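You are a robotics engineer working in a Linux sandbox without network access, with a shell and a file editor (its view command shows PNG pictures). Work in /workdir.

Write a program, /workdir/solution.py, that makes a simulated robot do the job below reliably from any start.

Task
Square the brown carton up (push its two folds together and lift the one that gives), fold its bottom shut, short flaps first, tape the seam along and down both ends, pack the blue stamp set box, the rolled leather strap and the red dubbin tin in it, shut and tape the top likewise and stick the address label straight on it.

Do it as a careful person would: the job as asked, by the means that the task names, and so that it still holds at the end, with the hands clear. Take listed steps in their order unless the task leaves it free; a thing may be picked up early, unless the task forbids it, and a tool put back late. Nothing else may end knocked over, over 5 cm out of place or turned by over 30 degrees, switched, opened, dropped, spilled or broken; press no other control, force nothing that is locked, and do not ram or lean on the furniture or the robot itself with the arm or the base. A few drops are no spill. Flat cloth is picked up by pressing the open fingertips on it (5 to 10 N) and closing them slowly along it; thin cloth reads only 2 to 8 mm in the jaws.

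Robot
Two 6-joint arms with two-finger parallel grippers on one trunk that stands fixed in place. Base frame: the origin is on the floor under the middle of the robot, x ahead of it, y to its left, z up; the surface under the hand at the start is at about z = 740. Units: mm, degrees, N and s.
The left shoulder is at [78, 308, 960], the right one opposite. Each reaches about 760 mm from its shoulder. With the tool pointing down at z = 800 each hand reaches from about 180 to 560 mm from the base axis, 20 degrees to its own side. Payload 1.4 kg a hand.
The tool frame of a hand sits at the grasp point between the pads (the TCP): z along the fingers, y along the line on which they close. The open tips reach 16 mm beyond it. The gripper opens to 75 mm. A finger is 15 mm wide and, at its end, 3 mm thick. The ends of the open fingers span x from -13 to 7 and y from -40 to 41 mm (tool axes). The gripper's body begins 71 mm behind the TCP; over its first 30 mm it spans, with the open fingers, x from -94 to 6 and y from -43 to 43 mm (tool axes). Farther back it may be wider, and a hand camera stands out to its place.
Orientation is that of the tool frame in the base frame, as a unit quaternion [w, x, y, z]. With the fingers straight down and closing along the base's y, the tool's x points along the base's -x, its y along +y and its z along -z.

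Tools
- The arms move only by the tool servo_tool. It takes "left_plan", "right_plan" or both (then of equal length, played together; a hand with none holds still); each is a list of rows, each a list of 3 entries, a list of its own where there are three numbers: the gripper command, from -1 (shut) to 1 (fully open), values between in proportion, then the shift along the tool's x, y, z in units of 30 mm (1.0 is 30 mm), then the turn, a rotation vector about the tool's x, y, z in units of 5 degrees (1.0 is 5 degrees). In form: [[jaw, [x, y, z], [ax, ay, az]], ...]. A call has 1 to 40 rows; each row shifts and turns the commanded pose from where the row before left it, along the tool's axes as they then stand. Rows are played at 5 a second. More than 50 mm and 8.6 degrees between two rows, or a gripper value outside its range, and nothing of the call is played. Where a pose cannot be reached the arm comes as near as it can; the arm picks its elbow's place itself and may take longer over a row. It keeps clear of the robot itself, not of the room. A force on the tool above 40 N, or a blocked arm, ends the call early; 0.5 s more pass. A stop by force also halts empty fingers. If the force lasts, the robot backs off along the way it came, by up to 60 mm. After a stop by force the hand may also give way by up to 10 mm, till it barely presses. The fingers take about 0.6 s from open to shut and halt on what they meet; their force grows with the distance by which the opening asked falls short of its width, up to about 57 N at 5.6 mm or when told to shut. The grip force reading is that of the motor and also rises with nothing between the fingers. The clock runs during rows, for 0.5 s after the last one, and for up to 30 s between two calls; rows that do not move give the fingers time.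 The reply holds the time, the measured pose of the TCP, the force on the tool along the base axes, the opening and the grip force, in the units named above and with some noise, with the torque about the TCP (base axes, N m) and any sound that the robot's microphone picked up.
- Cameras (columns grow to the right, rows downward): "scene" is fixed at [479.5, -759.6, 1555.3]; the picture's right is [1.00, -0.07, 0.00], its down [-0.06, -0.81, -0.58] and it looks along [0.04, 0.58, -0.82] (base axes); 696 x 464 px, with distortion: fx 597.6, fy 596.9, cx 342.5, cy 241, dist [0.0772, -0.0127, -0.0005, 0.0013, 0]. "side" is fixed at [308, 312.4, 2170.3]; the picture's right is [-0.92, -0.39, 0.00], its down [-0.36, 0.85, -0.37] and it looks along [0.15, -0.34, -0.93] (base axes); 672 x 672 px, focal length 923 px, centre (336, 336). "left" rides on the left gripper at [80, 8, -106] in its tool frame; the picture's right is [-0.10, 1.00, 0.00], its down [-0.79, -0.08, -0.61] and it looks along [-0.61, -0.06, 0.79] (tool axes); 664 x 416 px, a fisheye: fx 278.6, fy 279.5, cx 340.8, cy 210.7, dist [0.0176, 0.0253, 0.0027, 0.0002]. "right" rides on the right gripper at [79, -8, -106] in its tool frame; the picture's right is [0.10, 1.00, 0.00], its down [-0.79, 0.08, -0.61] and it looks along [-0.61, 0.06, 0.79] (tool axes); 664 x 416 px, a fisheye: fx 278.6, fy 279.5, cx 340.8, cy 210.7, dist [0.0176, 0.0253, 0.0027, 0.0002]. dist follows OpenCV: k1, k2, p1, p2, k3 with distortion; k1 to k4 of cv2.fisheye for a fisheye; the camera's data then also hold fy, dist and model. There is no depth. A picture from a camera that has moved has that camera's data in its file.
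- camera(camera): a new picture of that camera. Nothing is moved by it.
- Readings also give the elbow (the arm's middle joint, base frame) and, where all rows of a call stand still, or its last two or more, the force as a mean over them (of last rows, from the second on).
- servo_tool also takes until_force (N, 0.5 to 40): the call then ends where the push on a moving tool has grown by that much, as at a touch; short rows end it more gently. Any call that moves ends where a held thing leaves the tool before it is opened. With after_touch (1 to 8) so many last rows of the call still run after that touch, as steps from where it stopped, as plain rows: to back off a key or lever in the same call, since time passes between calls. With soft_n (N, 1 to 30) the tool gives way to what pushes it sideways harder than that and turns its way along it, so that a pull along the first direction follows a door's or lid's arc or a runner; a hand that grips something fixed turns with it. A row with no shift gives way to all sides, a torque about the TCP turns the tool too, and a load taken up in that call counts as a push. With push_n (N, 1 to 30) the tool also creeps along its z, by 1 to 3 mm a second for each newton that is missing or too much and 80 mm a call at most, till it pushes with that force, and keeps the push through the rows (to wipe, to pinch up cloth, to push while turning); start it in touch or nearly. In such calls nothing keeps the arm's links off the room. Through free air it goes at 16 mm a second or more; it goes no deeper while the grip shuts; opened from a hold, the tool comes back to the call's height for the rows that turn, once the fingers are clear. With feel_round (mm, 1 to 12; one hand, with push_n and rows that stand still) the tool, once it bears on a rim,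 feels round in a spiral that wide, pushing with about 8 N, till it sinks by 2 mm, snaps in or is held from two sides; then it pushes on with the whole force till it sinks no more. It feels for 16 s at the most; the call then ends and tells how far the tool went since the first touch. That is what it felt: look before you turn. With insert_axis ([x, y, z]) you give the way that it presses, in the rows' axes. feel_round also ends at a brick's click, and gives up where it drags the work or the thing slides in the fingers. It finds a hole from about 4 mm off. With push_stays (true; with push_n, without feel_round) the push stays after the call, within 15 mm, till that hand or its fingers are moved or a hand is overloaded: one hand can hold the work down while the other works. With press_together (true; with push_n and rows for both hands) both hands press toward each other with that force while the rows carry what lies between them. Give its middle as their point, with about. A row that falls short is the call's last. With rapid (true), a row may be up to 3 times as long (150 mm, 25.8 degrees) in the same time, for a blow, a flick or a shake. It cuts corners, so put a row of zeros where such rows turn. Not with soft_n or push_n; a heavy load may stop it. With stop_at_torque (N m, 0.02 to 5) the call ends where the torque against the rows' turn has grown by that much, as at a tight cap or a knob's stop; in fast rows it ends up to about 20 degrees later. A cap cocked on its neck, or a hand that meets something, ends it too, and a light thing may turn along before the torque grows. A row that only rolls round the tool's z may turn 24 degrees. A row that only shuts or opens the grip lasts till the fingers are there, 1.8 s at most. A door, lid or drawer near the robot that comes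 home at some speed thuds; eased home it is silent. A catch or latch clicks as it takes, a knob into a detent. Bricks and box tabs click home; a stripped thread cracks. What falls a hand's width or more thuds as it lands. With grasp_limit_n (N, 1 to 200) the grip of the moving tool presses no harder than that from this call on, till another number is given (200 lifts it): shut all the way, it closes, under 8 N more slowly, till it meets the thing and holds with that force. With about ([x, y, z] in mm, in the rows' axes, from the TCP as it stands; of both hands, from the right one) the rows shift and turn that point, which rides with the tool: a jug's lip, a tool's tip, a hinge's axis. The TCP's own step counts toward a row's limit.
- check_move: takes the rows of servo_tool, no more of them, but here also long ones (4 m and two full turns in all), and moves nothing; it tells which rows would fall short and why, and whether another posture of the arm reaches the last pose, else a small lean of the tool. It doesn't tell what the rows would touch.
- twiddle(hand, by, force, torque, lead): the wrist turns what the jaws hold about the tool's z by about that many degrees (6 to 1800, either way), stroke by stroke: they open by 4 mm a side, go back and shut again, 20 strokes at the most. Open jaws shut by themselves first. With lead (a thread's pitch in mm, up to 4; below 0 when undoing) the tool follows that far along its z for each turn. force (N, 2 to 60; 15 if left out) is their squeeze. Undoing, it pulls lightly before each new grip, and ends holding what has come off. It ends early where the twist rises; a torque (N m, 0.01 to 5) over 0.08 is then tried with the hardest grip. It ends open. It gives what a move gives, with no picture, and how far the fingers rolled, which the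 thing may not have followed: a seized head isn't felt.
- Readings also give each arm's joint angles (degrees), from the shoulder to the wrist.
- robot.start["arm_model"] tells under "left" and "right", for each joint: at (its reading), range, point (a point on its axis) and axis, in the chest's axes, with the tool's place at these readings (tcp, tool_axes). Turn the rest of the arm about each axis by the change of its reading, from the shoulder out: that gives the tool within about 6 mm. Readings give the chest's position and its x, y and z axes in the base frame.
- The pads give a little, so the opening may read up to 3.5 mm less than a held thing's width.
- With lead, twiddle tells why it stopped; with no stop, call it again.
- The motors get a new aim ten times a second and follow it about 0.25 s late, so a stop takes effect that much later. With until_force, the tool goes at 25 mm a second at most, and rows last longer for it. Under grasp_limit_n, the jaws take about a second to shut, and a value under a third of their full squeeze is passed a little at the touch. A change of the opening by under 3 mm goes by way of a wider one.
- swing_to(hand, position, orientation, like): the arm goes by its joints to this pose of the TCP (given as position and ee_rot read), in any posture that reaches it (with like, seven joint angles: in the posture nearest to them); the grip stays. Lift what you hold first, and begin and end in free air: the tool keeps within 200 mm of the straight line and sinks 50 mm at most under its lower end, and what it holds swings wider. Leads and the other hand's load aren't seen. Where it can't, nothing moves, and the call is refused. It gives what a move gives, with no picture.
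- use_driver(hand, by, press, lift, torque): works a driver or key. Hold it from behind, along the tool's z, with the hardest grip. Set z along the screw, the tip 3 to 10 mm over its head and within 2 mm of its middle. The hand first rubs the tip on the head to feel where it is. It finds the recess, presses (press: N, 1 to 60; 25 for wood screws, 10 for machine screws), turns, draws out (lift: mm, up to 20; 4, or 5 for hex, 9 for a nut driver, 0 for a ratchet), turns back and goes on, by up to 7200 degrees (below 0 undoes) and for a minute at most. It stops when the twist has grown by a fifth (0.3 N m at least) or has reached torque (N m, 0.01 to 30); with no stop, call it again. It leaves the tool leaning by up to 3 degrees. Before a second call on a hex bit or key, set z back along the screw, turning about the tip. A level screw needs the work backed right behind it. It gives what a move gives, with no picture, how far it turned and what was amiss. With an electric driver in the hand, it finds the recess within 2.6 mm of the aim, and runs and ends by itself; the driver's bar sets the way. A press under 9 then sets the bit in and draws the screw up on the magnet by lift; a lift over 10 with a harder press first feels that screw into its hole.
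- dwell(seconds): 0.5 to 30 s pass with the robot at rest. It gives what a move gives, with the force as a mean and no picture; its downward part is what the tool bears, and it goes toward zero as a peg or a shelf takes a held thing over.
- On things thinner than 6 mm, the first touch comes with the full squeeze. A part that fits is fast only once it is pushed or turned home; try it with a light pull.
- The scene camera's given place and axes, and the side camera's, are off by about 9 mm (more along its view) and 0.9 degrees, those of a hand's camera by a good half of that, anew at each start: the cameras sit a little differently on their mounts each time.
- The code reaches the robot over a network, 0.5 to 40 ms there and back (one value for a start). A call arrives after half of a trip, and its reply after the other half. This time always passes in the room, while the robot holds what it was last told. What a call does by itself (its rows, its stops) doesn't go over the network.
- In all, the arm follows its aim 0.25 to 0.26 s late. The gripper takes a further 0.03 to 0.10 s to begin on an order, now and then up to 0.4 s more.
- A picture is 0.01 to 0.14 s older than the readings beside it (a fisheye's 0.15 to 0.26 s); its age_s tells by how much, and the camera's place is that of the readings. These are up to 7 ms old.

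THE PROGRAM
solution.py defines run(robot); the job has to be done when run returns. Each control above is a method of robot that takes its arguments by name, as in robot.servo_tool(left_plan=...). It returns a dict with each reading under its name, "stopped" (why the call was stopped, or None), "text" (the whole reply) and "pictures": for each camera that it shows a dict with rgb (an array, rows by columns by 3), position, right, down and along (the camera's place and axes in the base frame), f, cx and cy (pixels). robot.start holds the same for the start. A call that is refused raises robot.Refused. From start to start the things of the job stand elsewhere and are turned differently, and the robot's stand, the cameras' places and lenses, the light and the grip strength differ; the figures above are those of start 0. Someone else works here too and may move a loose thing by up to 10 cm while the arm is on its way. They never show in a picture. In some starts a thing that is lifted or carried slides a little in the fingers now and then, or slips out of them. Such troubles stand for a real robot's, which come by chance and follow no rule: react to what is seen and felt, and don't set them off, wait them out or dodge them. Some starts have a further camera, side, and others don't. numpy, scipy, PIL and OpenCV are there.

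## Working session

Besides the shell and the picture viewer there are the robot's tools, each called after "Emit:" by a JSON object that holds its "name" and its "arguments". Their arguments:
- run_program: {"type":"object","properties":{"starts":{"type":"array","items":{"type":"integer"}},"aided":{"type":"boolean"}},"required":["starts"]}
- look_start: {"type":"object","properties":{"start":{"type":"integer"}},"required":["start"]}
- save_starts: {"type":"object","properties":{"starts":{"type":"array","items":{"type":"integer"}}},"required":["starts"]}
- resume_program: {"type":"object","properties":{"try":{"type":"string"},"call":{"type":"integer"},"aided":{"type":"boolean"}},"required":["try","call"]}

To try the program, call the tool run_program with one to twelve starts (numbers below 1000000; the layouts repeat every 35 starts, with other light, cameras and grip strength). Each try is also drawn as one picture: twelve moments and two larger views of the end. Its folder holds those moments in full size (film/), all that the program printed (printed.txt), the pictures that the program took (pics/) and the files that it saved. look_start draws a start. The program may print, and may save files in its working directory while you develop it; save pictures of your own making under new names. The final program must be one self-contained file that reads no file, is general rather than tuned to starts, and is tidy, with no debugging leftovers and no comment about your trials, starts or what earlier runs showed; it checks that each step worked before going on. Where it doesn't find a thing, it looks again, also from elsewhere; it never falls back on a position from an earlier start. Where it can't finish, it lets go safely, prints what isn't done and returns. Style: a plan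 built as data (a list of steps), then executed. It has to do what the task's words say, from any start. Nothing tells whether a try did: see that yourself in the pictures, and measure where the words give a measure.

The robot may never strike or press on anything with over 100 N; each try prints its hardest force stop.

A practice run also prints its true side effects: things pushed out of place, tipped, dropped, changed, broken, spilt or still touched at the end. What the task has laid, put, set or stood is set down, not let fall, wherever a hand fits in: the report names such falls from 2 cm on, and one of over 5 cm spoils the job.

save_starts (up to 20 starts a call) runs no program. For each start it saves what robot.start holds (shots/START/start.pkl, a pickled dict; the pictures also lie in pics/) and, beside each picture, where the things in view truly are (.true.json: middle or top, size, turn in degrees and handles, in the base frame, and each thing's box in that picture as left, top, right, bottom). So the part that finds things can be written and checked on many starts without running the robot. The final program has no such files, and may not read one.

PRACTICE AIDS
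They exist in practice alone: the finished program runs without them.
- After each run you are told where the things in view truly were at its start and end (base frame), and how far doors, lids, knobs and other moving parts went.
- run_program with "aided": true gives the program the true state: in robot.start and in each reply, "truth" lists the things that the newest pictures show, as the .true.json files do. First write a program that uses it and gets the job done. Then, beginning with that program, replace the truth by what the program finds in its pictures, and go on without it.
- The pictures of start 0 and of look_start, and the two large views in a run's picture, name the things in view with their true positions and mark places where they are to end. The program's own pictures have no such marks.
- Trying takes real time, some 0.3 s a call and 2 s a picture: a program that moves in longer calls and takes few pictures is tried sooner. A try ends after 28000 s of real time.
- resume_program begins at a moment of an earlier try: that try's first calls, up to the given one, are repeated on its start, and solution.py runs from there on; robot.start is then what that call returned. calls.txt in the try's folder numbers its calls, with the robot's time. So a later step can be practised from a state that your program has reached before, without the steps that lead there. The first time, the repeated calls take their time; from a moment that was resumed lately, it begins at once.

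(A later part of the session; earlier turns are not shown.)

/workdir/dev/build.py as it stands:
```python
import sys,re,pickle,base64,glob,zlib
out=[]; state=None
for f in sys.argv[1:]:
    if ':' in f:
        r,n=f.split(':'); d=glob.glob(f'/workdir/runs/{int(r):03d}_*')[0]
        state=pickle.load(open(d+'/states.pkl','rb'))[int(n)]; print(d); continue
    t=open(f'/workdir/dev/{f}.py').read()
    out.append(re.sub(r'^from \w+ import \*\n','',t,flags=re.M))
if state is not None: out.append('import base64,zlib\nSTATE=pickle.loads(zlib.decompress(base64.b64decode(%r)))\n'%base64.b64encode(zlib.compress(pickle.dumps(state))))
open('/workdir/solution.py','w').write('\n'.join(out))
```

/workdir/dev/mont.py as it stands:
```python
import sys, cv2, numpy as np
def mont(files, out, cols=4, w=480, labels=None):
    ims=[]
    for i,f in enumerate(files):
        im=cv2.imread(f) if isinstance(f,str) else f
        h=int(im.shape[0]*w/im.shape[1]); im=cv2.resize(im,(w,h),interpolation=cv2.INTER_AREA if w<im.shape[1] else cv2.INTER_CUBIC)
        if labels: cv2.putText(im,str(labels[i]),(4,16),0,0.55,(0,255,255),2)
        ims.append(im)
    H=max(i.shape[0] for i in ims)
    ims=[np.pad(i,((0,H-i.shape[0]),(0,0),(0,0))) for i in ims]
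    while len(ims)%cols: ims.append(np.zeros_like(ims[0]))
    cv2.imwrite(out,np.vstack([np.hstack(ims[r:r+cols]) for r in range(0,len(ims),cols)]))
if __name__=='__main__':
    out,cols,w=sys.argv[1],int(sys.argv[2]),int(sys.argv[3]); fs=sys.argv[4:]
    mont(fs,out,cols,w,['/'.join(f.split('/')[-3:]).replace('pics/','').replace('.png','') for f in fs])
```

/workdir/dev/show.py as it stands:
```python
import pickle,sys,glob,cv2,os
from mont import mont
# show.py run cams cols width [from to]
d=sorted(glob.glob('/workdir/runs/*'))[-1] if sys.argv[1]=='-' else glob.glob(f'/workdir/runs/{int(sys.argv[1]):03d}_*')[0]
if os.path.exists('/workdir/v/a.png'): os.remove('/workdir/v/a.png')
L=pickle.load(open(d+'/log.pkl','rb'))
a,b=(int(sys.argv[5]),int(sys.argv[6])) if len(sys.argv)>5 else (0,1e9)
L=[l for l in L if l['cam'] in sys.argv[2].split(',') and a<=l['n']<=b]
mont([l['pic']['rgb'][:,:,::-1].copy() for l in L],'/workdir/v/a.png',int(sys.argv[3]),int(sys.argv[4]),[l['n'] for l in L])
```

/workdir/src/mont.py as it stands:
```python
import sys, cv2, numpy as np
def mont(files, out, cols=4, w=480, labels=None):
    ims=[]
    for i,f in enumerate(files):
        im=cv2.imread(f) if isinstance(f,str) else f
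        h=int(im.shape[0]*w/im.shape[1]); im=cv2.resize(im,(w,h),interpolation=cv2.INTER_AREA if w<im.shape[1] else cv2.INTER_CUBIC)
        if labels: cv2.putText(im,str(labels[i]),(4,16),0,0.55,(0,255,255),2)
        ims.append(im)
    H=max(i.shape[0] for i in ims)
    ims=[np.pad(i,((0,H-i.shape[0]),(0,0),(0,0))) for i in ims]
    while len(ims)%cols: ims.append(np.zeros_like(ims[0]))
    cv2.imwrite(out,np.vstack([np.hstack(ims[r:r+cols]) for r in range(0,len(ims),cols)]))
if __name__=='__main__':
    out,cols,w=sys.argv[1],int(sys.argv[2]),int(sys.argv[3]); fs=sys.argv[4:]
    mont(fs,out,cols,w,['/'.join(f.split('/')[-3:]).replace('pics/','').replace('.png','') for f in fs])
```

```bash
cd /workdir && cat src/g_job.py src/h_plan.py
```

```text
from f_job import *
# ------------------------------------------------------------------------------------------ folding and taping

FAR, LEFT, NEAR, RIGHT = range(4)
TOP = HINGES[FAR] + 2


def on_flap(box, side, fold, depth, along, hand, force):
    """The pose and the push of a hand whose fingertip bears on an upper flap, or is 12 mm off it without force."""
    flap = turn(Z, 90 * side) @ shift((WIDE, LONG)[side % 2], along, HINGES[side]) @ turn(Y, -fold)
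    return box @ pose(apply(flap, (3 if force else 15, 0, depth))) @ hand, (-force * (box @ flap)[:3, 0], origin(inv(hand)))


def press(job, touches, **options):
    job.rig.move({arm: T for arm, (T, _) in touches.items()}, {arm: push for arm, (_, push) in touches.items()}, **options)


def has_arrived(arm, within):
    return abs(origin(arm.here)[2] - origin(arm.goal)[2]) < within


def fold_shut(job, place):
    """Folds the short flaps, then the long ones, and leaves the left hand holding them down.

    The left jaws straddle the far flap: one finger keeps the left flap down while both bend the far flap over it.
    """
    rig, left, right = job.rig, job.left, job.right
    put_carton(job, job.shapes['carton'], place)
    box = job.frame('carton')

    def fork(fold, force, across=21, opening=75):
        return on_flap(box, LEFT, fold, 47, -across, aim(-90, 71) @ shift(-5, opening / 2 + 2, -15), force)

    def tip(fold, force, yaw, pitch):
        return on_flap(box, RIGHT, fold, 54, 30, aim(yaw + 0.17 * fold, pitch + 0.11 * fold, 6) @ BY_TIP, force)

    def shorts(fold, force):
        return {left: fork(fold, force), right: tip(fold, force, *slant)}

    def near(fold, force):
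        return on_flap(box, NEAR, fold, 62, -28, aim(18, 62 - 0.3 * fold, 38) @ BY_TIP, force)

    def astride(fold, force):
        return on_flap(box, FAR, fold, 50, 76, aim(-90, 74 - 0.2 * fold) @ shift(-3, -39, -15), force)

    def folded(*folds):
        job.note('carton', np.r_[job.places['carton'][:3], 0, folds])
    slants = vec(*every((28, 22, 16), (48, 54, 60)))
    ways = np.stack([tip(fold, fold > 0, *slants.T)[0] for fold in (0, 30, 60, 94)], 1)
    slant = slants[rig.choose(right, ways, norm(slants - slants[0]) / 3, ignore=['carton'], also=rig.room['carton'][4:7:2], opening=0, other=NOTHING)]
    for (arm, (T, _)), opening in zip(shorts(0, 0).items(), (75, 0)):
        rig.travel(arm, pose(box[:3, 1] * (25 if arm is left else -20)) @ T, opening)
    press(job, shorts(0, 0), settle=1)
    for fold, force in ((0, 0.2), (18, 4.5), (37, 5.5), (56, 5.5), (75, 5.5), (94, 4.5)):
        press(job, shorts(fold, force), step=6, settle=fold > 0)
    require(has_arrived(left, 8) and has_arrived(right, 8), 'the short flaps are not down')
    press(job, {left: fork(94, 3.5, WIDE - 7, 10)}, openings={left: 10}, rows=9)
    hinge = box @ shift(WIDE, 0, HINGES[FAR])
    rig.move({left: hinge @ turn(Y, -np.linspace(12, 48, 4)) @ inv(hinge) @ left.goal})
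    folded(42, 90, 0, 90)
    rig.move({right: shift(z=22) @ right.goal}, {right: NO_FORCE})
    rig.travel(right, pose(-20 * box[:3, 0]) @ near(0, 0)[0])
    for fold, force in ((0, 0.2), (18, 4.5), (37, 6), (56, 6.5), (74, 7), (90, 12)):
        press(job, {right: near(fold, force), left: (left.goal, (-force * cos(fold) * box[:3, 0] - 3.5 * Z, left.push[1]))}, step=6)
    require(has_arrived(right, 9), 'the near flap is not down')
    rig.move({left: shift(z=16) @ left.goal}, {left: NO_FORCE}, openings={left: 36})
    rig.move({left: left.goal @ shift(z=-110)}, step=20)
    folded(20, 90, 90, 90)
    job.search('carton', [study(v) for v in rig.look(left, right)], job.places['carton'], (20, 20, 12, 0, 25, 0, 0, 0))
    box, rest = job.frame('carton'), job.places['carton'][4 + FAR]
    rig.travel(left, astride(rest, 0)[0] @ shift(z=-70), 75)
    for fold, force in ((rest, 0), (rest + 18, 5), (62, 8), (77, 8), (90, 12)):
        press(job, {left: astride(fold, force)}, step=7)
    rig.move({right: shift(z=30) @ right.goal}, {right: NO_FORCE, left: -13 * Z})
    folded(90, 90, 90, 90)
    require(has_arrived(left, 9), 'the long flaps are not down')


# The roller's way: place along the seam, height over the top, the gun's lean, and its push along and up.
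TAPE_START = [(-165, -55, -15, 0, 0), (-146, -55, -15, 0, 0)]
TAPE_FIRST_HALF = [(-136, -55, -15, 6, 0), (-136, -12, -15, 6, 0), (-137, 3, -14, 1.5, 0), (-131, 15, -10, 0.5, 0),
                   (-112, 14, -5, 0, -2), (-104, 12, 0, 0, -6), (-10, 12, 8, 0, -6)]
TAPE_SECOND_HALF = [(105, 12, 35, 0, -6), (124, 13, 42, 0, -2), (136, 9, 46, -0.5, -0.5), (138, -10, 48, -2, 0),
                    (136, -16, 48, -6, 0), (136, -55, 48, -6, 0)]
TAPE_CUT = [(138, -55, 30, -4, 0), (142, -55, 15, -3, 0), (175, -45, 10, 0, 0), (180, 50, 10, 0, 0)]


def tape_seam(job):
    rig, left, right = job.rig, job.left, job.right

    def roller(along, height, lean, forward, upward):
        box, grasp = job.frame('carton'), job.grasp[right]
        gun = box @ shift(0, along, TOP + height) @ turn(X, -lean) @ turn(Y, -90) @ turn(Z, 180) @ pose(-ROLLER)
        return gun @ grasp, (box[:3, :3] @ (0, forward, upward), apply(inv(grasp), ROLLER))

    def roll(way):
        rig.heard = ''
        for stop in way:
            press(job, {right: roller(*stop)}, step=6)
        return rig.heard
    job.watch(right, origin(job.frame('carton')), 330, 45)
    job.find('carton', [right], reach=(20, 20, 8, 0, 0, 0, 0, 0))
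    take_gun(job, TAPING_GRASPS)
    rig.travel(right, roller(*TAPE_START[0])[0], step=30)
    check_gun(job)
    press(job, {right: roller(*TAPE_START[1])}, settle=3)
    require(roll(TAPE_FIRST_HALF).count('rip') > 3, 'the tape has not taken')
    box = job.frame('carton')
    hold = box @ shift(66, 78, TOP + 3) @ aim(-112, 61, -42) @ BY_TIP
    rig.move({left: [shift(z=30) @ left.goal, shift(z=30) @ hold]}, {left: NO_FORCE}, openings={left: 0})
    rig.move({left: hold}, {left: -14 * Z}, step=6)
    require(roll(TAPE_SECOND_HALF).count('rip') > 4, 'the tape has not been laid to the end')
    require('snap' in roll(TAPE_CUT), 'the tape is not cut')
    rig.move({left: shift(z=40) @ hold}, {left: NO_FORCE})
    lay_gun(job, GUN_STAND)


# ----------------------------------------------------------------------------------------------------- packing

# For each of the goods: the height of the grasp over its foot, the hand's pitches, its berth across and along the carton.
BERTHS = {'stamp set box': (27, (0, -8, 8), 36, 0), 'leather strap': (23, (12, 18), -34, -30), 'dubbin tin': (30, (-8, -14), -34, 30)}
CARTON_FLOOR = TABLE + 8


def footing(job, places):
    """The frames at the feet of things that stand at these places, on the tray or on the table."""
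    x, y, yaw = np.moveaxis(places, -1, 0)
    on_tray = (np.abs(apply(inv(job.frame('tray')), vec(x, y, 0))) < 85).all(-1)
    return spot(x, y, TABLE + 4 * on_tray, yaw)


def grasps_on(name, pitches):
    return shift(z=BERTHS[name][0]) @ aim(*every(np.arange(90, 450, 180 if name == 'stamp set box' else 15), pitches))


def body_of(name):
    """Balls that cover one of the goods."""
    if name == 'stamp set box':
        return vec(*every((-10, 10), (-40, 0, 40), 18, 18))
    return np.array([(0, 0, 19, 30.0)])


def down_to(poses):
    return shift(z=np.array([85, 40, 0])) @ poses[..., None, :, :]


def pick(job, arm, name, pitches):
    rig, grasps = job.rig, grasps_on(name, pitches)

    def way_in():
        paths = down_to(footing(job, job.places[name]) @ grasps)
        return paths[rig.choose(arm, paths, np.arange(len(paths)) % len(pitches) * 4, opening=70, ignore=[name, 'tray', 'table'])]
    job.approach(name, [arm], lambda: rig.travel(arm, way_in()[0], 70))
    path = way_in()
    rig.move({arm: path[1]}, step=20, settle=1)
    rig.move({arm: path[2]}, settle=1)
    rig.jaws({arm: 0}, force=20)
    require(42 < arm.width < 57, f'the {name} is not in the hand')
    job.hold(arm, name, inv(footing(job, job.places[name])) @ path[2], body_of(name))
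    rig.move({arm: path[0]}, step=15)


def set_down(job, arm, path):
    """Brings what a hand holds down a path, lets go of it there and goes back up."""
    rig = job.rig
    rig.travel(arm, path[0], step=30, settle=1)
    try:
        rig.move({arm: path[1:-1]}, step=15, settle=1)
        rig.move({arm: path[-1]}, step=8)
        require(arm.width > 40 and has_arrived(arm, 9), f'the {job.holding[arm]} has not come down in its place')
        job.let_go(arm)
        rig.jaws({arm: arm.width + 11})
    finally:
        rig.move({arm: path[(path[:, 2, 3] > arm.here[2, 3] + 10)[1:].sum()::-1]}, step=18)


def ease_of_fetching(job, name, feet):
    paths = down_to(feet[:, None] @ grasps_on(name, BERTHS[name][1]))[:, :, ::2]
    return job.rig.rate(job.right, paths, opening=70, ignore=[name, 'tray', 'table'], other=NOTHING).max(-1)


def free_places(job, name):
    """Where a thing could stand, on the tray or on the table beside it, and how easily the right hand takes it from there."""
    rig, tray = job.rig, job.frame('tray')
    x, y, yaw = every(np.arange(-76, 30, 12), np.arange(-300, 50, 10), np.arange(0, 180, 15) if name == 'stamp set box' else 0)
    feet = footing(job, np.c_[apply(tray, vec(x, y, 0))[:, :2], yaw + yaw_of(tray)])
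    balls = carry(feet, body_of(name))
    on_tray = (np.abs(apply(inv(tray), balls[..., :3])[..., :2]) + balls[..., 3:] < (82, 77)).all((1, 2))
    beside = (off_blocks(balls * [1, 1, 0, 1] + [0, 0, TABLE + 6, 0], rig.room['tray']) > 6) & (balls[..., 0] > tray[0, 3] - 92)
    others = [b for thing, group in rig.room.items() if thing not in (name, 'tray', 'table') for b in group]
    feet = feet[(on_tray | beside.all(1)) & (off_blocks(balls, others).min(1) > 8) & (np.abs(origin(feet)[:, 1]) < 110)]
    return feet, ease_of_fetching(job, name, feet)


def hand_over(job, name):
    """The left hand stands a thing where the right one can take it."""
    rig, left = job.rig, job.left
    feet, ease = free_places(job, name)
    require((ease > 2).any(), f'there is no place to hand the {name} over')
    feet, ease = feet[ease > 2], ease[ease > 2]
    job.rest(job.right)
    context = dict(opening=64, ignore=[name, 'tray', 'table'])
    onward = {pitch: rig.rate(left, down_to(feet[::len(feet) // 40 + 1, None] @ grasps_on(name, pitch)), **context).max()
              for pitch in (0, 15, -15, 30)}
    pick(job, left, name, [pitch for pitch in onward if onward[pitch] > max(onward.values()) - 8])
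    turns = turn(Z, np.arange(0, 360, 180 if name == 'stamp set box' else 30))
    paths = down_to(feet[:, None] @ turns @ job.grasp[left]).reshape(-1, 3, 4, 4)
    path = paths[rig.choose(left, paths, -np.repeat(ease, len(turns)), **context)]
    set_down(job, left, path)


def pack(job, name):
    rig, right = job.rig, job.right
    height, pitches, across, along = BERTHS[name]
    if (np.abs(origin(inv(job.frame('carton')) @ job.frame(name))[:2]) < (WIDE, LONG)).all():
        return
    if ease_of_fetching(job, name, footing(job, job.places[name][None]))[0] < 4:
        hand_over(job, name)
    job.rest(job.left)
    pick(job, right, name, pitches)
    rise, share = np.array([(195, 0.92), (145, 0.85), (95, 0.7), (45, 0.5), (0, 0)]).T
    twists, alongs = ((-6, 0), (0, -14, 14)) if name == 'stamp set box' else ((0, 7, 14), along * np.array([1, 0.8]))
    twist, along, drift, tilt = (a[:, None] for a in every(twists, alongs, (-5, 0, 5, 10), (12, 19, 26, 5)))
    upright = pose(R=job.grasp[right][:3, :3])
    upright = turn(Z, -heading(upright[:3, 1])) @ upright
    floor = spot(*job.places['carton'][:2], CARTON_FLOOR + height + 3, job.places['carton'][2])
    tilt = 0.28 * across * (1 - share) + tilt * share ** 2
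    paths = floor @ shift(across + (drift - across) * share, along, rise) @ turn(Y, -tilt) @ turn(Z, twist) @ upright
    path = paths[rig.choose(right, paths, opening=60, ignore=['table', 'carton', *BERTHS], also=rig.room['carton'][:8])]
    set_down(job, right, path)


# --------------------------------------------------------------------------------------------------- the label

LABEL_FIELD = spot(-43, 0, TOP, -90)  # on the near flap, along the seam
FREE_LENGTH = 95  # of the label beyond the fingertips


def peel_label(job):
    """Pinches the end that overhangs the feeder, and lifts it over the rest so that the label peels. Gives the pinch."""
    rig, left = job.rig, job.left
    skew, pitch, roll = (a[:, None] for a in every((0, 15, -15, 30, -30), (60, 70, 50), (90, -90)))
    pinches = turn(Z, roll) @ turn(Y, skew) @ BY_TIP
    back, peeled, steeper = np.array([(55, 0, 0), (27, 0, 0), (0, 0, 0), (0, 25, 8), (0, 60, 10), (0, 135, 5)]).T
    job.approach('label', [left], lambda: job.watch(left, origin(job.frame('label')) + 815 * Z, 200, 25))
    paths = job.frame('label') @ shift(-39 - back + 0.4 * peeled, 0, 815 + 0.8 * peeled) @ aim(0, pitch - steeper) @ pinches
    best = rig.choose(left, paths, np.arange(len(paths)), opening=40, ignore=['label'])
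    rig.travel(left, paths[best, 0], 40)
    for T in paths[best, 1:3]:
        rig.move({left: T}, settle=2)
    rig.jaws({left: 0})
    rig.move({left: paths[best, 3:]}, step=5)
    left.held = carry(inv(pinches[best, 0]), vec(*every(5, (-22, 22), (20, 50, 80), 18)))
    return pinches[best, 0]


def stick_label(job):
    """Lays the label on the top, far end first, pins it while the left hand lets go, and dabs it down all over."""
    rig, left, right = job.rig, job.left, job.right
    put_carton(job, UPRIGHT, PACKING)
    job.rest(right)
    pinch = peel_label(job)
    field = job.frame('carton') @ LABEL_FIELD
    rise = np.array([55, 42, 32, 22, 12, 4])
    path = field @ shift(57 - FREE_LENGTH * cos(rise), 0, FREE_LENGTH * sin(rise)) @ aim(0, 62) @ pinch
    points = field @ pose(np.r_[[(25, 0, 0)], patch((40, 0, -40), (-23, 0, 23), 0)])
    yaw, pitch, spin = every(np.arange(60, 200, 15), (25, 40), (-60, -30, 0, 30, 60))
    ways = points @ (aim(yaw, pitch, spin) @ BY_TIP)[:, None]
    beside = rig.rate(right, ways[:, :1], opening=0, touching=4, other=left.balls(left.joints(path[-1])))
    dabs = ways[rig.choose(right, ways, -beside, opening=0, touching=4, other=NOTHING)]
    rig.travel(left, path[0], step=30, settle=2)
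    rig.move({left: path[1:]}, step=5)
    left.held = NOTHING
    rig.travel(right, shift(z=35) @ dabs[0], 0)
    rig.move({right: dabs[0]}, {right: -6 * Z}, step=8)
    rig.move({left: shift(z=5) @ left.goal}, openings={left: 10}, rows=3)
    rig.move({left: left.goal @ shift(z=-60)}, step=6)
    job.watch(left, origin(field), 330, 50)
    for T in dabs[1:]:
        rig.move({right: shift(z=14) @ np.array([right.goal, T])}, {right: NO_FORCE}, rows=2)
        rig.move({right: T}, {right: -9 * Z}, step=5)
    rig.move({right: shift(z=50) @ right.goal}, {right: NO_FORCE})
from g_job import *
# --------------------------------------------------------------------------------------------------- the plan


def clear_hands(job):
    for arm in job.rig.arms:
        job.rest(arm)


PLAN = [
    ('find the things', survey),
    ('square the carton up', square_up),
    ('lay the tape gun ready', park_gun),
    ('stand the carton bottom up', put_carton, BOTTOM_UP, WORK),
    ('fold the bottom shut', fold_shut, WORK),
    ('tape the bottom', tape_seam),
    ('lay the carton on its side', put_carton, ON_ITS_SIDE, TURNING),
    ('stand the carton upright', put_carton, UPRIGHT, PACKING),
    ('pack the stamp set box', pack, 'stamp set box'),
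    ('pack the leather strap', pack, 'leather strap'),
    ('pack the dubbin tin', pack, 'dubbin tin'),
    ('fold the top shut', fold_shut, PACKING),
    ('tape the top', tape_seam),
    ('stick the label on', stick_label),
    ('put the tape gun back', return_gun),
    ('take the hands clear', clear_hands),
]


def recover(job, arm):
    """Frees a hand after a mishap: it lays down what it still holds, and looks for what it has lost."""
    job.rig.wait(1)
    name = job.holding.get(arm)
    if name and arm.width < 10:
        job.let_go(arm)
    job.rig.withdraw(arm)
    if arm not in job.holding:
        arm.held = NOTHING
        if name:
            job.watch(arm, np.r_[job.places[name][:2], TABLE + 40], 300, 10)
            job.find(name, [arm], reach=np.minimum(HAUNTS[name][1], 40))
    elif name == 'tape gun':
        lay_gun(job, GUN_STAND)
    else:
        set_down(job, arm, down_to(footing(job, job.places[name]) @ job.grasp[arm]))


def succeeds(job, what, action, *arguments):
    try:
        action(job, *arguments)
    except (Failed, job.rig.robot.Refused) as trouble:
        print(f'Could not {what}: {trouble}.')
        return False
    return True


def carry_out(job, what, step, *arguments):
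    """Tries a step a few times. While the tape is tried again, the left hand goes on holding the flaps down."""
    for _ in range(5):
        if succeeds(job, what, step, *arguments):
            return True
        for arm in [job.right] if step is tape_seam else job.rig.arms[::-1]:
            succeeds(job, f'free the {arm.name} hand', recover, arm)
    return False


def run(robot):
    job = Job(robot)
    for number, step in enumerate(PLAN):
        if not carry_out(job, *step):
            succeeds(job, 'free the left hand', recover, job.left)
            succeeds(job, *PLAN[-1])
            print('Not done:', '; '.join(what for what, *_ in PLAN[number:-1]))
            return
    print('The carton is packed, taped and labelled.')
```

```bash
cd /workdir && cat src/z_dev.py src/build.py src/lib.py src/show.py src/out.sh src/ed.py src/dryall.sh; cat src/dry.py
```

```text
from h_plan import *
import pickle, sys, types, base64, zlib, contextlib, traceback, time
np.set_printoptions(precision=1, suppress=True, linewidth=200)
def I(v): return ','.join(str(int(round(x))) for x in v)
class Tap:
    def __init__(s, robot, n):
        s.r, s.start, s.Refused, s.n, s.truth, s.t = robot, robot.start, robot.Refused, n, {}, 0
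    def __getattr__(s, name):
        def call(**k):
            r = getattr(s.r, name)(**k); s.n += 1; s.t = r.get('time', s.t)
            if name == 'camera': s.truth.update({t['name']: t for t in r.get('truth', [])})
            else: s.last = r
            if r.get('heard'): print('   ', s.n, 'heard', r['heard'])
            return r
        return call
LOG, FITS, STATES = [], [], {}
def tell(tap):
    out = []
    for k, t in sorted(tap.truth.items()):
        if 'now' in t:
            if abs(t['now']) > 2 and abs(t['now']-90) > 1.5 and k[13:] not in ('back wall', 'right wall'): out.append(''.join(w[:2 if w == 'back' else 1] for w in k.split()[2:]) + '=%d' % t['now'])
        elif k == 'brown carton': out.append(f"{I(t['centre'])} y{t['yaw']:.0f} t{t['tilt']}")
    return ' '.join(out)
def pack_view(v):
    d = {k: getattr(v, k) for k in ('name', 'given', 'T', 'focal', 'centre', 'fisheye', 'dist', 'posture', 'arms', 'n')}
    d['png'] = cv2.imencode('.png', v.rgb)[1]; return d
def instrument():
    look, search, play, evidence = Rig.look, Job.search, Rig.play, Shape.evidence
    def look2(s, *a, **k):
        s.robot.truth = {}; V = look(s, *a, **k)
        for i, v in enumerate(V): v.n = s.robot.n - len(V) + 1 + i; LOG.append({**pack_view(v), 'truth': dict(s.robot.truth)})
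        return V
    def evidence2(s, x, views):
        e = evidence(s, x, views); FITS.append((s, x, [v.n for v in views], e))
        return e
    def search2(s, name, *a, **k):
        n0 = len(FITS); ok = search(s, name, *a, **k)
        if len(FITS) == n0: print('  see', name, 'hidden'); return ok
        f = max(FITS[n0:], key=lambda f: f[3][0])
        print('  see', s.rig.robot.n, name, I(f[1]), 'ev', *[I(np.array(f[3][:1 + bool(f[0].marks)]) * 100) for f in FITS[n0:]], '' if ok else 'NO', *(['|', tell(s.rig.robot)] if name == 'carton' else [])); return ok
    def play2(s, paths, *a, **k):
        try: play(s, paths, *a, **k)
        finally:
            if TRACE[0] <= s.step <= TRACE[1] and hasattr(s.robot, 'r') and 'last' in s.robot.__dict__:
                who = [f for f in traceback.extract_stack()[:-1] if f.name not in ('move', 'jaws', '<lambda>')][-1]
                if who.name not in ('settle', 'travel', 'survey'):
                    n = s.robot.n
                    if FILM:
                        fixed, s.fixed = s.fixed, {c: x for c, x in s.fixed.items() if c in FILM}; s.look(*[a for a in s.arms if a.name in FILM]); s.fixed = fixed
                    print('   ', n, who.name[:9], *[f"{a.name[0]} e{I(change(a.goal, a.here))} F{I(s.robot.last[a.name + '_ft_force'])} w{a.width:.0f}/{s.robot.last[a.name + '_gripper_force']:.0f}" for a in paths], *(['|', tell(s.robot)] if FILM else []))
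    seat = seat_of_gun
    def seat2(v, T):
        g = seat(v, T); print('  held', v.n, change(np.eye(4), inv(TAPING_GRASPS[0]) @ g)); return g
    globals()['seat_of_gun'] = seat2
    Rig.look, Job.search, Rig.play, Shape.evidence = look2, search2, play2, evidence2
def peek(job):
    rig=job.rig; fixed, rig.fixed = rig.fixed, {'scene': rig.fixed['scene']}; rig.look(); rig.fixed = fixed; return rig.robot.truth
class Held(Shape): pass
def register():
    m = sys.modules['sol'] = types.ModuleType('sol'); m.__dict__.update(globals())
    for c in list(globals().values()):
        if isinstance(c, type) and c.__module__ == Failed.__module__ and c is not Failed: c.__module__ = 'sol'
def run(robot):
    register(); instrument()
    with open('out.txt', 'w', buffering=1) as f, contextlib.redirect_stdout(f):
        if STATE:
            first, n, job = pickle.loads(zlib.decompress(base64.b64decode(STATE))); job.rig.robot = Tap(robot, n); job.shapes.update(SHAPES)
            for k, v in dict(guises={}, holding={}, gun_home=None).items(): job.__dict__.setdefault(k, v)
            job.guises.update(Job(Tap(types.SimpleNamespace(start=START0, Refused=0), 0)).guises if 0 else {n: [s] for n, s in SHAPES.items()})
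            if 'carton' in job.shapes:
                c = job.shapes['carton']; job.guises['carton'] = [s for s in (OPENED, BOTTOM_UP, ON_ITS_SIDE, UPRIGHT) if (s.lying, s.shut) == (c.lying, c.shut)]; job.shapes['carton'] = job.guises['carton'][0]
        else: first, job = 0, Job(Tap(robot, 0))
        tap = job.rig.robot
        try:
            for k, (name, step, *args) in list(enumerate(PLAN))[first:LAST + 1]:
                job.rig.step = k
                if RETRY: require(carry_out(job, name, step, *args), 'gave up')
                else: step(job, *args)
                job.rig.wait(0.5); job.rig.robot = None; STATES[k + 1] = tap.n, pickle.dumps((k + 1, tap.n, job)); job.rig.robot = tap
                print(f'DONE {k} {name} call {tap.n} t={tap.t:.0f}')
        except Exception as e:
            print('FAIL', tap.n, repr(e), [f'{f.name}:{f.lineno}' for f in traceback.extract_tb(e.__traceback__)[1:]])
            job.rig.look(*job.rig.arms)
    pickle.dump((LOG, FITS), open('log.pkl', 'wb')); pickle.dump(STATES, open('states.pkl', 'wb'))
# build.py [final] [from=RUN[.START]:STEP] [last=K] [trace=a-b] [film=scene,side] [retry=1]
import sys,re,pickle,base64,glob,zlib
A=dict(a.partition('=')[::2] for a in sys.argv[1:])
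mods=['a_geo','b_cam','c_rig','d_cal','e_see','f_job','g_job','h_plan']+([] if 'final' in A else ['z_dev'])
t='\n\n'.join(re.sub(r'^from \w+ import \*\n','',open(f'/workdir/src/{m}.py').read(),flags=re.M) for m in mods)
if 'exp' in A: t+='\n'+open(f"/workdir/src/x_{A['exp']}.py").read()+f"\nPLAN[{A['from'].split(':')[1]}:]=[('exp',exp)]\n"
if 'final' not in A:
    state=None
    if 'from' in A:
        r,k=A['from'].split(':'); r,_,s=r.partition('.'); d=glob.glob(f'/workdir/runs/{int(r):03d}_start{s or "*"}')[0]
        n,b=pickle.load(open(d+'/states.pkl','rb'))[int(k)]; state=base64.b64encode(zlib.compress(b)); print('resume',d.split('/')[-1],n)
    t+=f"\nSTATE={state!r}\nLAST={A.get('last',99)}\nTRACE={tuple(map(int,A.get('trace','-1--1'.replace('-1--1','99-99')).split('-')))}\nFILM={A.get('film','')!r}\nRETRY={A.get('retry',0)}\n"
open('/workdir/solution.py','w').write(t); compile(t,'solution.py','exec')
import sys,glob,pickle,os
sys.path.insert(0,'/workdir')
import solution as S
from solution import *
from mont import mont
S.register()
def rundir(r):
    if r=='-': return max(glob.glob('/workdir/runs/*'))
    r,_,s=r.partition('.'); return glob.glob(f'/workdir/runs/{int(r):03d}_start{s or "*"}')[0]
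def unpack(d):
    v=View.__new__(View); v.__dict__.update(d); v.rgb=cv2.imdecode(d['png'],1); return v
def logs(r):
    L,F=pickle.load(open(rundir(r)+'/log.pkl','rb')); return {d['n']:d for d in L},F
def state(r,k): return pickle.loads(pickle.load(open(rundir(r)+'/states.pkl','rb'))[k][1])[2]
def draw(v,fits):
    im=v.rgb[...,::-1].copy()
    for s,x in fits:
        uv,ok=v.project(s.outline(x)); ok&=s.showing(x,v)>0
        for p in uv[ok][::2]: cv2.circle(im,tuple(int(a) for a in np.round(p*8)),7,(0,255,0),-1,cv2.LINE_AA,3)
    return im
# show.py RUN cols width [cams] [a-b | n,n,..] [at=x,y,z,r] [raw]
from lib import *
if os.path.exists('v/a.png'): os.remove('v/a.png')
ims=[];ns=[]
for run in sys.argv[1].split('+'):
    L,F=logs(run); sel=list(L); at=None
    for a in sys.argv[4:]:
        if a=='raw': F=[]
        elif a[:3]=='at=': at=np.array(a[3:].split(','),float)
        elif a[:5]=='last=': sel=sel[-int(a[5:]):]
        elif a[0].isalpha(): sel=[n for n in sel if L[n]['name'] in a]
        elif '-' in a: lo,hi=map(int,a.split('-')); sel=[n for n in sel if lo<=n<=hi]
        else: sel=[int(n) for n in a.split(',')]
    for n in sel:
        v=unpack(L[n]); im=draw(v,[f[:2] for f in {(type(f[0]),len(f[0].edges)):f for f in F if n in f[2]}.values()])
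        if at is not None:
            uv=v.project(at[:3])[0]; r=int(at[3]*v.focal[0]/norm(at[:3]-origin(v.T))); im=cv2.getRectSubPix(im,(2*r,int(1.6*r)),tuple(map(float,uv)))
        elif v.name=='side': im=im[110:-110]
        ims.append(im); ns.append(n)
mont(ims,'v/a.png',int(sys.argv[2]),int(sys.argv[3]),ns)
cd /workdir; date +%T; n=$(ls runs | tail -1 | cut -c1-3); for d in runs/${R:-$n}_*; do echo $d; cut -c1-${W:-200} $d/out.txt | grep -E "${G:-.}" | tail -${T:-200}; done; [ -n "$1" ] && python3 src/show.py - "$@"; true
class F:
    def __init__(s,n): s.p=f'/workdir/src/{n}.py'
    def __enter__(s): s.t=open(s.p).read(); return s
    def __exit__(s,e,*a):
        if not e: open(s.p,'w').write(s.t)
    def rep(s,a,b):
        assert a in s.t,a
        s.t=s.t.replace(a,b)
    def cut(s,a,b,new):
        i=s.t.index(a); j=s.t.index(b,i) if b else len(s.t); s.t=s.t[:i]+new+s.t[j:]
cd /workdir; (python3 src/dry.py $(seq 0 17) > /tmp/o1 2>&1 & python3 src/dry.py $(seq 18 34) >/tmp/o2 2>&1; wait); cat /tmp/o1 /tmp/o2 | grep -vE "cpu [0-9]+$" | sed "s/'move:[0-9]*', 'play:[0-9]*', //; s/, 'req:[0-9]*'//; s/'//g" | cut -c1-170 | head -${1:-14}; cat /tmp/o1 /tmp/o2 | grep -c " ok "
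# dry.py START.. : the plan on a kinematic stand-in with perfect sight
from lib import *
sys.path.insert(0,'/workdir/dev'); from lay import truth
import traceback,time
class Fake:
    class Refused(Exception): pass
    def __init__(s,st):
        s.start=pickle.load(open(f'/workdir/shots/{st}/start.pkl','rb')); s.t=0
        s.T={h:Arm(h,s.start).reading for h in('left','right')}; s.w={h:75 for h in s.T}
    def out(s):
        d={'stopped':None,'heard':'rip, '*12+'snap'}; s.t+=.5
        for h,T in s.T.items():
            x,y,z,w=Rotation.from_matrix(T[:3,:3]).as_quat(); d.update({h+'_position':T[:3,3],h+'_ee_rot':[w,x,y,z],h+'_width':s.w[h]})
        return d
    def servo_tool(s,**k):
        for h in s.T:
            for j,p,r in k.get(h+'_plan',[]):
                assert norm(np.array(p))<50/30 and norm(np.array(r))<8.6/5 and -1<=j<=1
                s.T[h]=s.T[h]@nudge(np.eye(4),np.r_[np.array(p)*30,np.array(r)*5]); s.w[h]=(j+1)*37.5
        s.t+=max(len(k.get(h+'_plan',[])) for h in s.T)/5
        return s.out()
    def dwell(s,seconds): s.t+=seconds-.5; return s.out()
def layout(st):
    P=pickle.load(open('/workdir/src/layouts.pkl','rb'))[st%35]; return P
def search(s,name,views,guess,reach,tries=0):
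    s.note(name,s.places.get(name,s.lay.get(name))); return True
Job.search=search; Rig.look=lambda s,*a,**k:[]; S.calibrate=lambda *a:[99]; S.STIFFNESS=S.STIFFNESS*1e4; S.FRICTION=S.FRICTION*0
HARD=('reach','room','free way')
def req(c,m):
    if not c and any(h in m for h in HARD): raise Failed(m)
S.require=req
exec(open('/workdir/src/dry_extra.py').read())
choose=Rig.choose; play=Rig.play; V='v' in sys.argv
def choose2(s,arm,paths,cost=0,**c):
    try: k=choose(s,arm,paths,cost,**c)
    except Failed:
        e=s.rate(arm,paths,**c); k=e.argmax(); q=arm.joints(paths[k])
        if V: print('    best',k,round(e[k]),'slack',I(arm.chain.slack(q)),'gap',I(s.gaps(arm,q,**c).min(-1)),[n for n in [*s.room,'also','arm'] if n not in c.get('ignore',())][s.gaps(arm,q,**c).min(0).argmin()],(''))
        raise
    f=traceback.extract_stack()[-2]
    if V and f.name!='watch': print('    choose',f.name,arm.name,k,'of',len(paths),'ease',round(s.rate(arm,paths[k:k+1],**c)[0]))
    return k
def play2(s,paths,*a,**k):
    f=[f for f in traceback.extract_stack()[:-1] if f.name not in('move','jaws','settle')][-1]
    Q={arm:arm.joints(np.array(p)) for arm,p in paths.items()}; B={arm:arm.balls(Q.get(arm),arm.opening) for arm in s.arms}
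    for arm,q in Q.items():
        for key,val in (('slack',arm.chain.slack(q).min()),('arms',off_balls(B[arm],B[s.other(arm)]).min()),('room',off_blocks(B[arm][:,-16:],[b for n,g in s.room.items() if n!='carton' for b in g]).min())):
            if val<s.worst.get(key,(99,))[0]: s.worst[key]=(round(val),arm.name[0],f.lineno)
    play(s,paths,*a,**k)
Rig.choose=choose2; Rig.play=play2
for st in [int(a) for a in sys.argv[1:] if a.isdigit()]:
    r=Fake(st); job=Job(r); job.lay=layout(st); o=[]; t0=time.time()
    try:
        for k,(name,step,*args) in enumerate(PLAN):
            job.rig.worst={}; step(job,*args); w=job.rig.worst
            if V: print(k,name,round(r.t),w)
            o+=[f'{k}:{n}{v}' for n,v in w.items() if v[0]<{'slack':3,'arms':8,'room':8}[n]]
        print(st,'ok',round(r.t),'s cpu',round(time.time()-t0),*o)
    except Exception as e: print(st,'FAIL',k,repr(e),[f'{f.name}:{f.lineno}' for f in traceback.extract_tb(e.__traceback__)[1:] if f.name[-1]!='2'],*o)
```

```bash
cd /workdir && for s in 3 2; do echo == $s; grep -v heard runs/048_start$s/out.txt | cut -c1-170 | awk 'NR<=60' | tail -n +8 | head -52; done
```

```text
== 3
DONE 0 find the things call 49 t=78
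  see 56 flat carton 521,-117,5 ev 60,71 
  see 82 carton 482,-202,19,30,1,1,1,1 ev 12 NO | 463,-150,742 y-72 t0 lw=31
  see 82 carton 478,-184,18,26,2,1,-2,3 ev 26 NO | 463,-150,742 y-72 t0 lw=31
  see 89 carton 477,-202,17,30,2,-1,0,-1 ev 12 NO | 463,-150,742 y-72 t0 lw=31
  see 89 carton 478,-189,18,30,1,1,-3,3 ev 29 NO | 463,-150,742 y-72 t0 lw=31
  see 96 carton 480,-202,18,30,3,1,-2,1 ev 11 NO | 463,-150,742 y-72 t0 lw=31
  see 96 carton 481,-204,19,43,1,0,-2,1 ev 29 NO | 463,-150,742 y-72 t0 lw=31
  see 103 carton 474,-202,16,30,1,0,2,-2 ev 14 NO | 463,-150,742 y-72 t0 lw=31
  see 103 carton 481,-206,18,44,4,2,-2,3 ev 33 NO | 463,-150,742 y-72 t0 lw=31
Could not square the carton up: the carton is nowhere to be seen.
  see 114 carton 482,-202,19,30,2,2,1,1 ev 13 NO | 463,-150,742 y-72 t0 lw=31
  see 114 carton 480,-202,19,40,2,4,1,2 ev 29 NO | 463,-150,742 y-72 t0 lw=31
  see 121 carton 473,-202,16,30,2,0,3,-1 ev 15 NO | 463,-150,742 y-72 t0 lw=31
  see 121 carton 477,-189,18,30,1,1,-2,3 ev 31 NO | 463,-150,742 y-72 t0 lw=31
  see 128 carton 472,-202,16,30,0,-1,2,0 ev 16 NO | 463,-150,742 y-72 t0 lw=31
  see 128 carton 481,-198,19,38,3,0,-3,-1 ev 28 NO | 463,-150,742 y-72 t0 lw=31
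  see 135 carton 473,-202,16,30,1,1,2,2 ev 15 NO | 463,-150,742 y-72 t0 lw=31
  see 135 carton 477,-190,18,30,2,1,-1,1 ev 27 NO | 463,-150,742 y-72 t0 lw=31
Could not square the carton up: the carton is nowhere to be seen.
  see 146 carton 484,-207,19,30,3,-1,0,0 ev 14 NO | 463,-150,742 y-72 t0 lw=31
  see 146 carton 481,-202,18,41,2,1,1,1 ev 27 NO | 463,-150,742 y-72 t0 lw=31
  see 153 carton 474,-202,16,30,1,1,1,1 ev 13 NO | 463,-150,742 y-72 t0 lw=31
  see 153 carton 477,-189,18,30,2,1,-2,3 ev 27 NO | 463,-150,742 y-72 t0 lw=31
  see 160 carton 472,-202,16,30,1,2,1,1 ev 12 NO | 463,-150,742 y-72 t0 lw=31
  see 160 carton 480,-204,18,42,3,4,-1,-1 ev 29 NO | 463,-150,742 y-72 t0 lw=31
  see 167 carton 469,-202,17,30,0,2,1,1 ev 14 NO | 463,-150,742 y-72 t0 lw=31
  see 167 carton 478,-190,18,30,-1,1,-2,3 ev 29 NO | 463,-150,742 y-72 t0 lw=31
Could not square the carton up: the carton is nowhere to be seen.
  see 178 carton 470,-202,16,30,0,1,1,0 ev 15 NO | 463,-150,742 y-72 t0 lw=31
  see 178 carton 480,-197,19,36,2,0,1,1 ev 27 NO | 463,-150,742 y-72 t0 lw=31
  see 185 carton 478,-202,17,30,2,-1,-1,1 ev 12 NO | 463,-150,742 y-72 t0 lw=31
  see 185 carton 478,-190,18,30,-1,0,-3,4 ev 28 NO | 463,-150,742 y-72 t0 lw=31
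  see 192 carton 472,-202,16,30,2,1,1,1 ev 13 NO | 463,-150,742 y-72 t0 lw=31
  see 192 carton 481,-205,18,43,3,3,-2,1 ev 30 NO | 463,-150,742 y-72 t0 lw=31
  see 199 carton 477,-202,17,30,2,0,0,1 ev 12 NO | 463,-150,742 y-72 t0 lw=31
  see 199 carton 477,-189,18,30,1,2,-2,3 ev 29 NO | 463,-150,742 y-72 t0 lw=31
Could not square the carton up: the carton is nowhere to be seen.
  see 210 carton 482,-202,19,30,3,1,1,2 ev 13 NO | 463,-150,742 y-72 t0 lw=31
  see 210 carton 483,-201,20,40,2,-1,-2,1 ev 26 NO | 463,-150,742 y-72 t0 lw=31
  see 217 carton 481,-202,19,30,2,-1,-1,0 ev 14 NO | 463,-150,742 y-72 t0 lw=31
  see 217 carton 478,-189,18,30,3,2,-4,2 ev 29 NO | 463,-150,742 y-72 t0 lw=31
  see 224 carton 473,-202,16,30,1,0,2,0 ev 13 NO | 463,-150,742 y-72 t0 lw=31
  see 224 carton 482,-204,19,43,4,1,-3,2 ev 29 NO | 463,-150,742 y-72 t0 lw=31
  see 231 carton 482,-202,19,30,2,-1,-2,-1 ev 15 NO | 463,-150,742 y-72 t0 lw=31
  see 231 carton 477,-189,18,30,1,2,-3,1 ev 29 NO | 463,-150,742 y-72 t0 lw=31
Could not square the carton up: the carton is nowhere to be seen.
FAIL 235 Failed('gave up') ['require:23']
== 2
DONE 0 find the things call 49 t=79
  see 56 flat carton 387,-133,20 ev 72,67 
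  see 82 carton 436,-204,20,0,0,-2,-1,2 ev 73  | 436,-205,742 y-70 t0
DONE 1 square the carton up call 83 t=132
  see 88 tape gun 423,-506,-5 ev 94,96 
DONE 2 lay the tape gun ready call 99 t=151
  see 106 carton 436,-204,20,1,1,-1,-1,1 ev 71  | 436,-205,742 y-70 t0
  see 123 carton 473,-242,28,3,-1,0,1,1 ev 65 10  | 398,-283,876 y-62 t90
DONE 3 stand the carton bottom up call 124 t=193
  see 131 carton 474,-242,28,2,-1,0,1,2 ev 63  | 398,-283,876 y-62 t90
  see 163 carton 487,-247,34,0,22,90,90,90 ev 60  | 413,-295,876 y-56 t90 babf=21 ftf=2 lw=87
DONE 4 fold the bottom shut call 171 t=252
  see 176 carton 482,-241,33,0,90,90,90,90 ev 49  | 412,-295,876 y-56 t90 ftf=3 lw=87
  see 181 tape gun 409,-569,41 ev 94,98 
  held 189 [ 0.7 -1.1  0.1  0.   2.5  0. ]
DONE 5 tape the bottom call 219 t=337
  see 226 carton 487,-248,34,2,96,91,91,96 ev 43  | 414,-297,876 y-56 t90 ftf=2 lw=87
  see 243 carton 468,-270,9,-3,1,1,5,-1 ev 66 22  | 467,-271,915 y-81 t180 lw=87
DONE 6 lay the carton on its side call 244 t=380
  see 251 carton 468,-270,9,-3,1,1,4,-1 ev 64  | 467,-271,915 y-81 t180 lw=87
  see 268 carton 474,-273,30,-1,1,1,0,2 ev 35 63  | 548,-231,792 y-60 t90 lw=87
DONE 7 stand the carton upright call 269 t=417
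  see 275 stamp set box 368,126,2 ev 30,96 NO
  see 275 stamp set box 369,131,3 ev 50,96 
  see 293 stamp set box 253,-96,1 ev 40,73 NO
  see 293 stamp set box 219,-74,64 ev 0,92 NO
  see 298 stamp set box 253,-96,1 ev 58,73 
  see 303 stamp set box 254,-97,1 ev 22,74 NO
  see 303 stamp set box 254,-97,1 ev 22,74 NO
  see 308 stamp set box 252,-95,1 ev 53,72 
  see 313 stamp set box 253,-96,1 ev 40,73 NO
  see 313 stamp set box 253,-96,1 ev 40,73 NO
  see 318 stamp set box 253,-95,1 ev 58,77 
  see 323 stamp set box 253,-95,2 ev 40,73 NO
  see 323 stamp set box 253,-95,2 ev 30,73 NO
  see 328 stamp set box 253,-95,1 ev 47,73 
Could not pack the stamp set box: the stamp set box keeps moving.
  see 338 stamp set box 253,-96,1 ev 36,74 NO
  see 338 stamp set box 223,-63,88 ev 0,90 NO
  see 343 stamp set box 253,-95,1 ev 47,72 
  see 348 stamp set box 252,-95,3 ev 40,73 NO
  see 348 stamp set box 222,-76,68 ev 0,92 NO
  see 353 stamp set box 253,-95,1 ev 53,73 
  see 358 stamp set box 254,-97,1 ev 33,74 NO
  see 358 stamp set box 254,-97,1 ev 33,74 NO
  see 363 stamp set box 252,-95,1 ev 53,77 
  see 368 stamp set box 253,-96,1 ev 40,74 NO
  see 368 stamp set box 220,-69,59 ev 0,92 NO
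  see 373 stamp set box 252,-95,1 ev 53,76 
Could not pack the stamp set box: the stamp set box keeps moving.
  see 383 stamp set box 253,-95,2 ev 40,73 NO
  see 383 stamp set box 221,-75,66 ev 0,92 NO
```

```bash
cd /workdir && python3 src/show.py 48.2 3 400 291-298 at=253,-96,770,110; grep -v heard runs/048_start0/out.txt | cut -c1-150 | tail -22
```

```text
DONE 7 stand the carton upright call 264 t=410
  see 270 stamp set box 462,85,4 ev 75,96 
  see 288 stamp set box 370,-97,126 ev 83,94 
DONE 8 pack the stamp set box call 302 t=472
  see 308 leather strap 368,122,0 ev 94,84 
DONE 9 pack the leather strap call 322 t=504
  see 328 dubbin tin 376,36,0 ev 73,83 
Could not pack the dubbin tin: the move was stopped: stopped in row 6 (right hand): the held thing left the tool; the commanded pose is now the measur
  see 341 dubbin tin 382,42,0 ev 85,88 
  see 349 dubbin tin 380,43,0 ev 73,83 
DONE 10 pack the dubbin tin call 362 t=564
  see 369 carton 483,-274,33,-3,-1,-1,1,2 ev 54  | 553,-232,792 y-58 t90 lw=87
Could not fold the top shut: the right hand cannot reach.
  see 381 carton 482,-274,32,-3,-1,0,1,2 ev 57  | 553,-232,792 y-58 t90 lw=87
Could not fold the top shut: the right hand cannot reach.
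  see 393 carton 482,-275,32,-3,-1,0,1,2 ev 58  | 553,-232,792 y-58 t90 lw=87
Could not fold the top shut: the right hand cannot reach.
  see 405 carton 482,-275,32,-3,-1,0,1,2 ev 58  | 553,-232,792 y-58 t90 lw=87
Could not fold the top shut: the right hand cannot reach.
  see 417 carton 483,-275,32,-3,-2,0,2,3 ev 56  | 553,-232,792 y-58 t90 lw=87
Could not fold the top shut: the right hand cannot reach.
FAIL 422 Failed('gave up') ['require:23']
```

View /workdir/v/a.png

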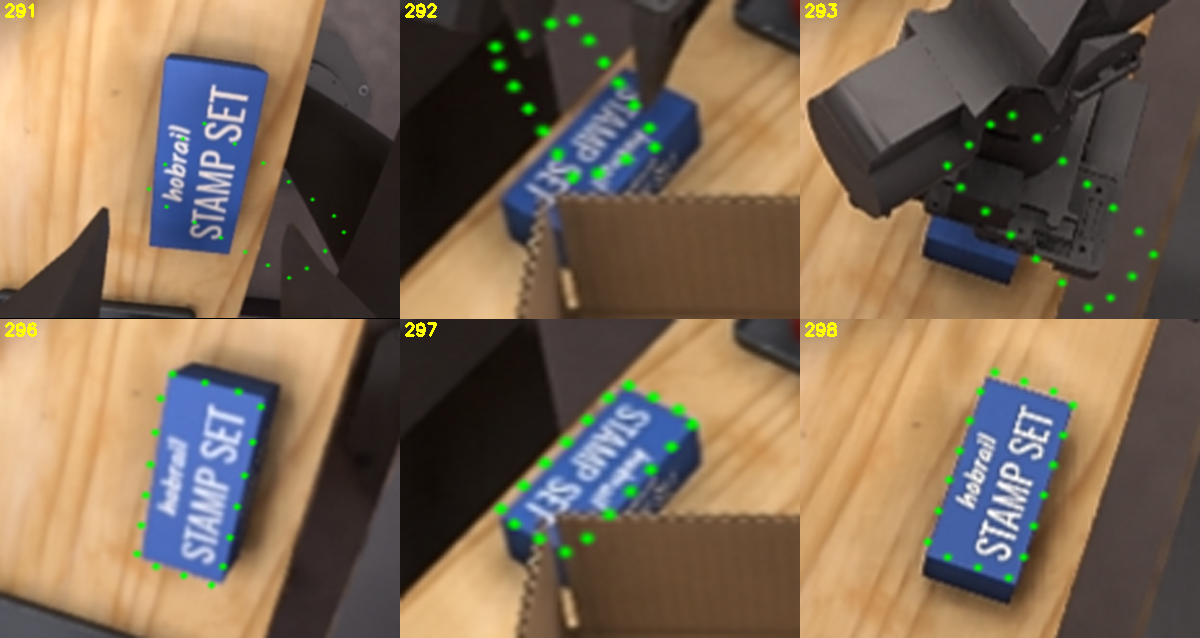

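```bash
cd /workdir && python3 src/build.py from=48.3:1 last=1 trace=1-1 film=scene; sed -n 50,80p runs/048_start3/calls.txt | cut -c1-110
```

```text
resume 048_start3 49
50 79.1 s servo_tool
51 83.0 s servo_tool
52 84.0 s dwell
53 84.0 s camera
54 84.1 s camera
55 84.1 s camera
56 84.1 s camera
57 86.4 s servo_tool
58 87.2 s servo_tool
59 88.3 s servo_tool
60 89.2 s servo_tool
61 90.0 s servo_tool
62 90.8 s servo_tool
63 91.9 s servo_tool
64 93.2 s servo_tool
65 95.0 s servo_tool
66 96.1 s servo_tool
67 99.2 s servo_tool
68 101.4 s servo_tool
69 105.5 s servo_tool
70 106.7 s servo_tool
71 108.8 s servo_tool
72 112.4 s servo_tool
73 117.9 s dwell
74 120.4 s servo_tool
75 122.0 s servo_tool
76 123.9 s servo_tool
77 126.1 s servo_tool
78 127.1 s dwell
79 127.1 s camera
80 127.2 s camera
```

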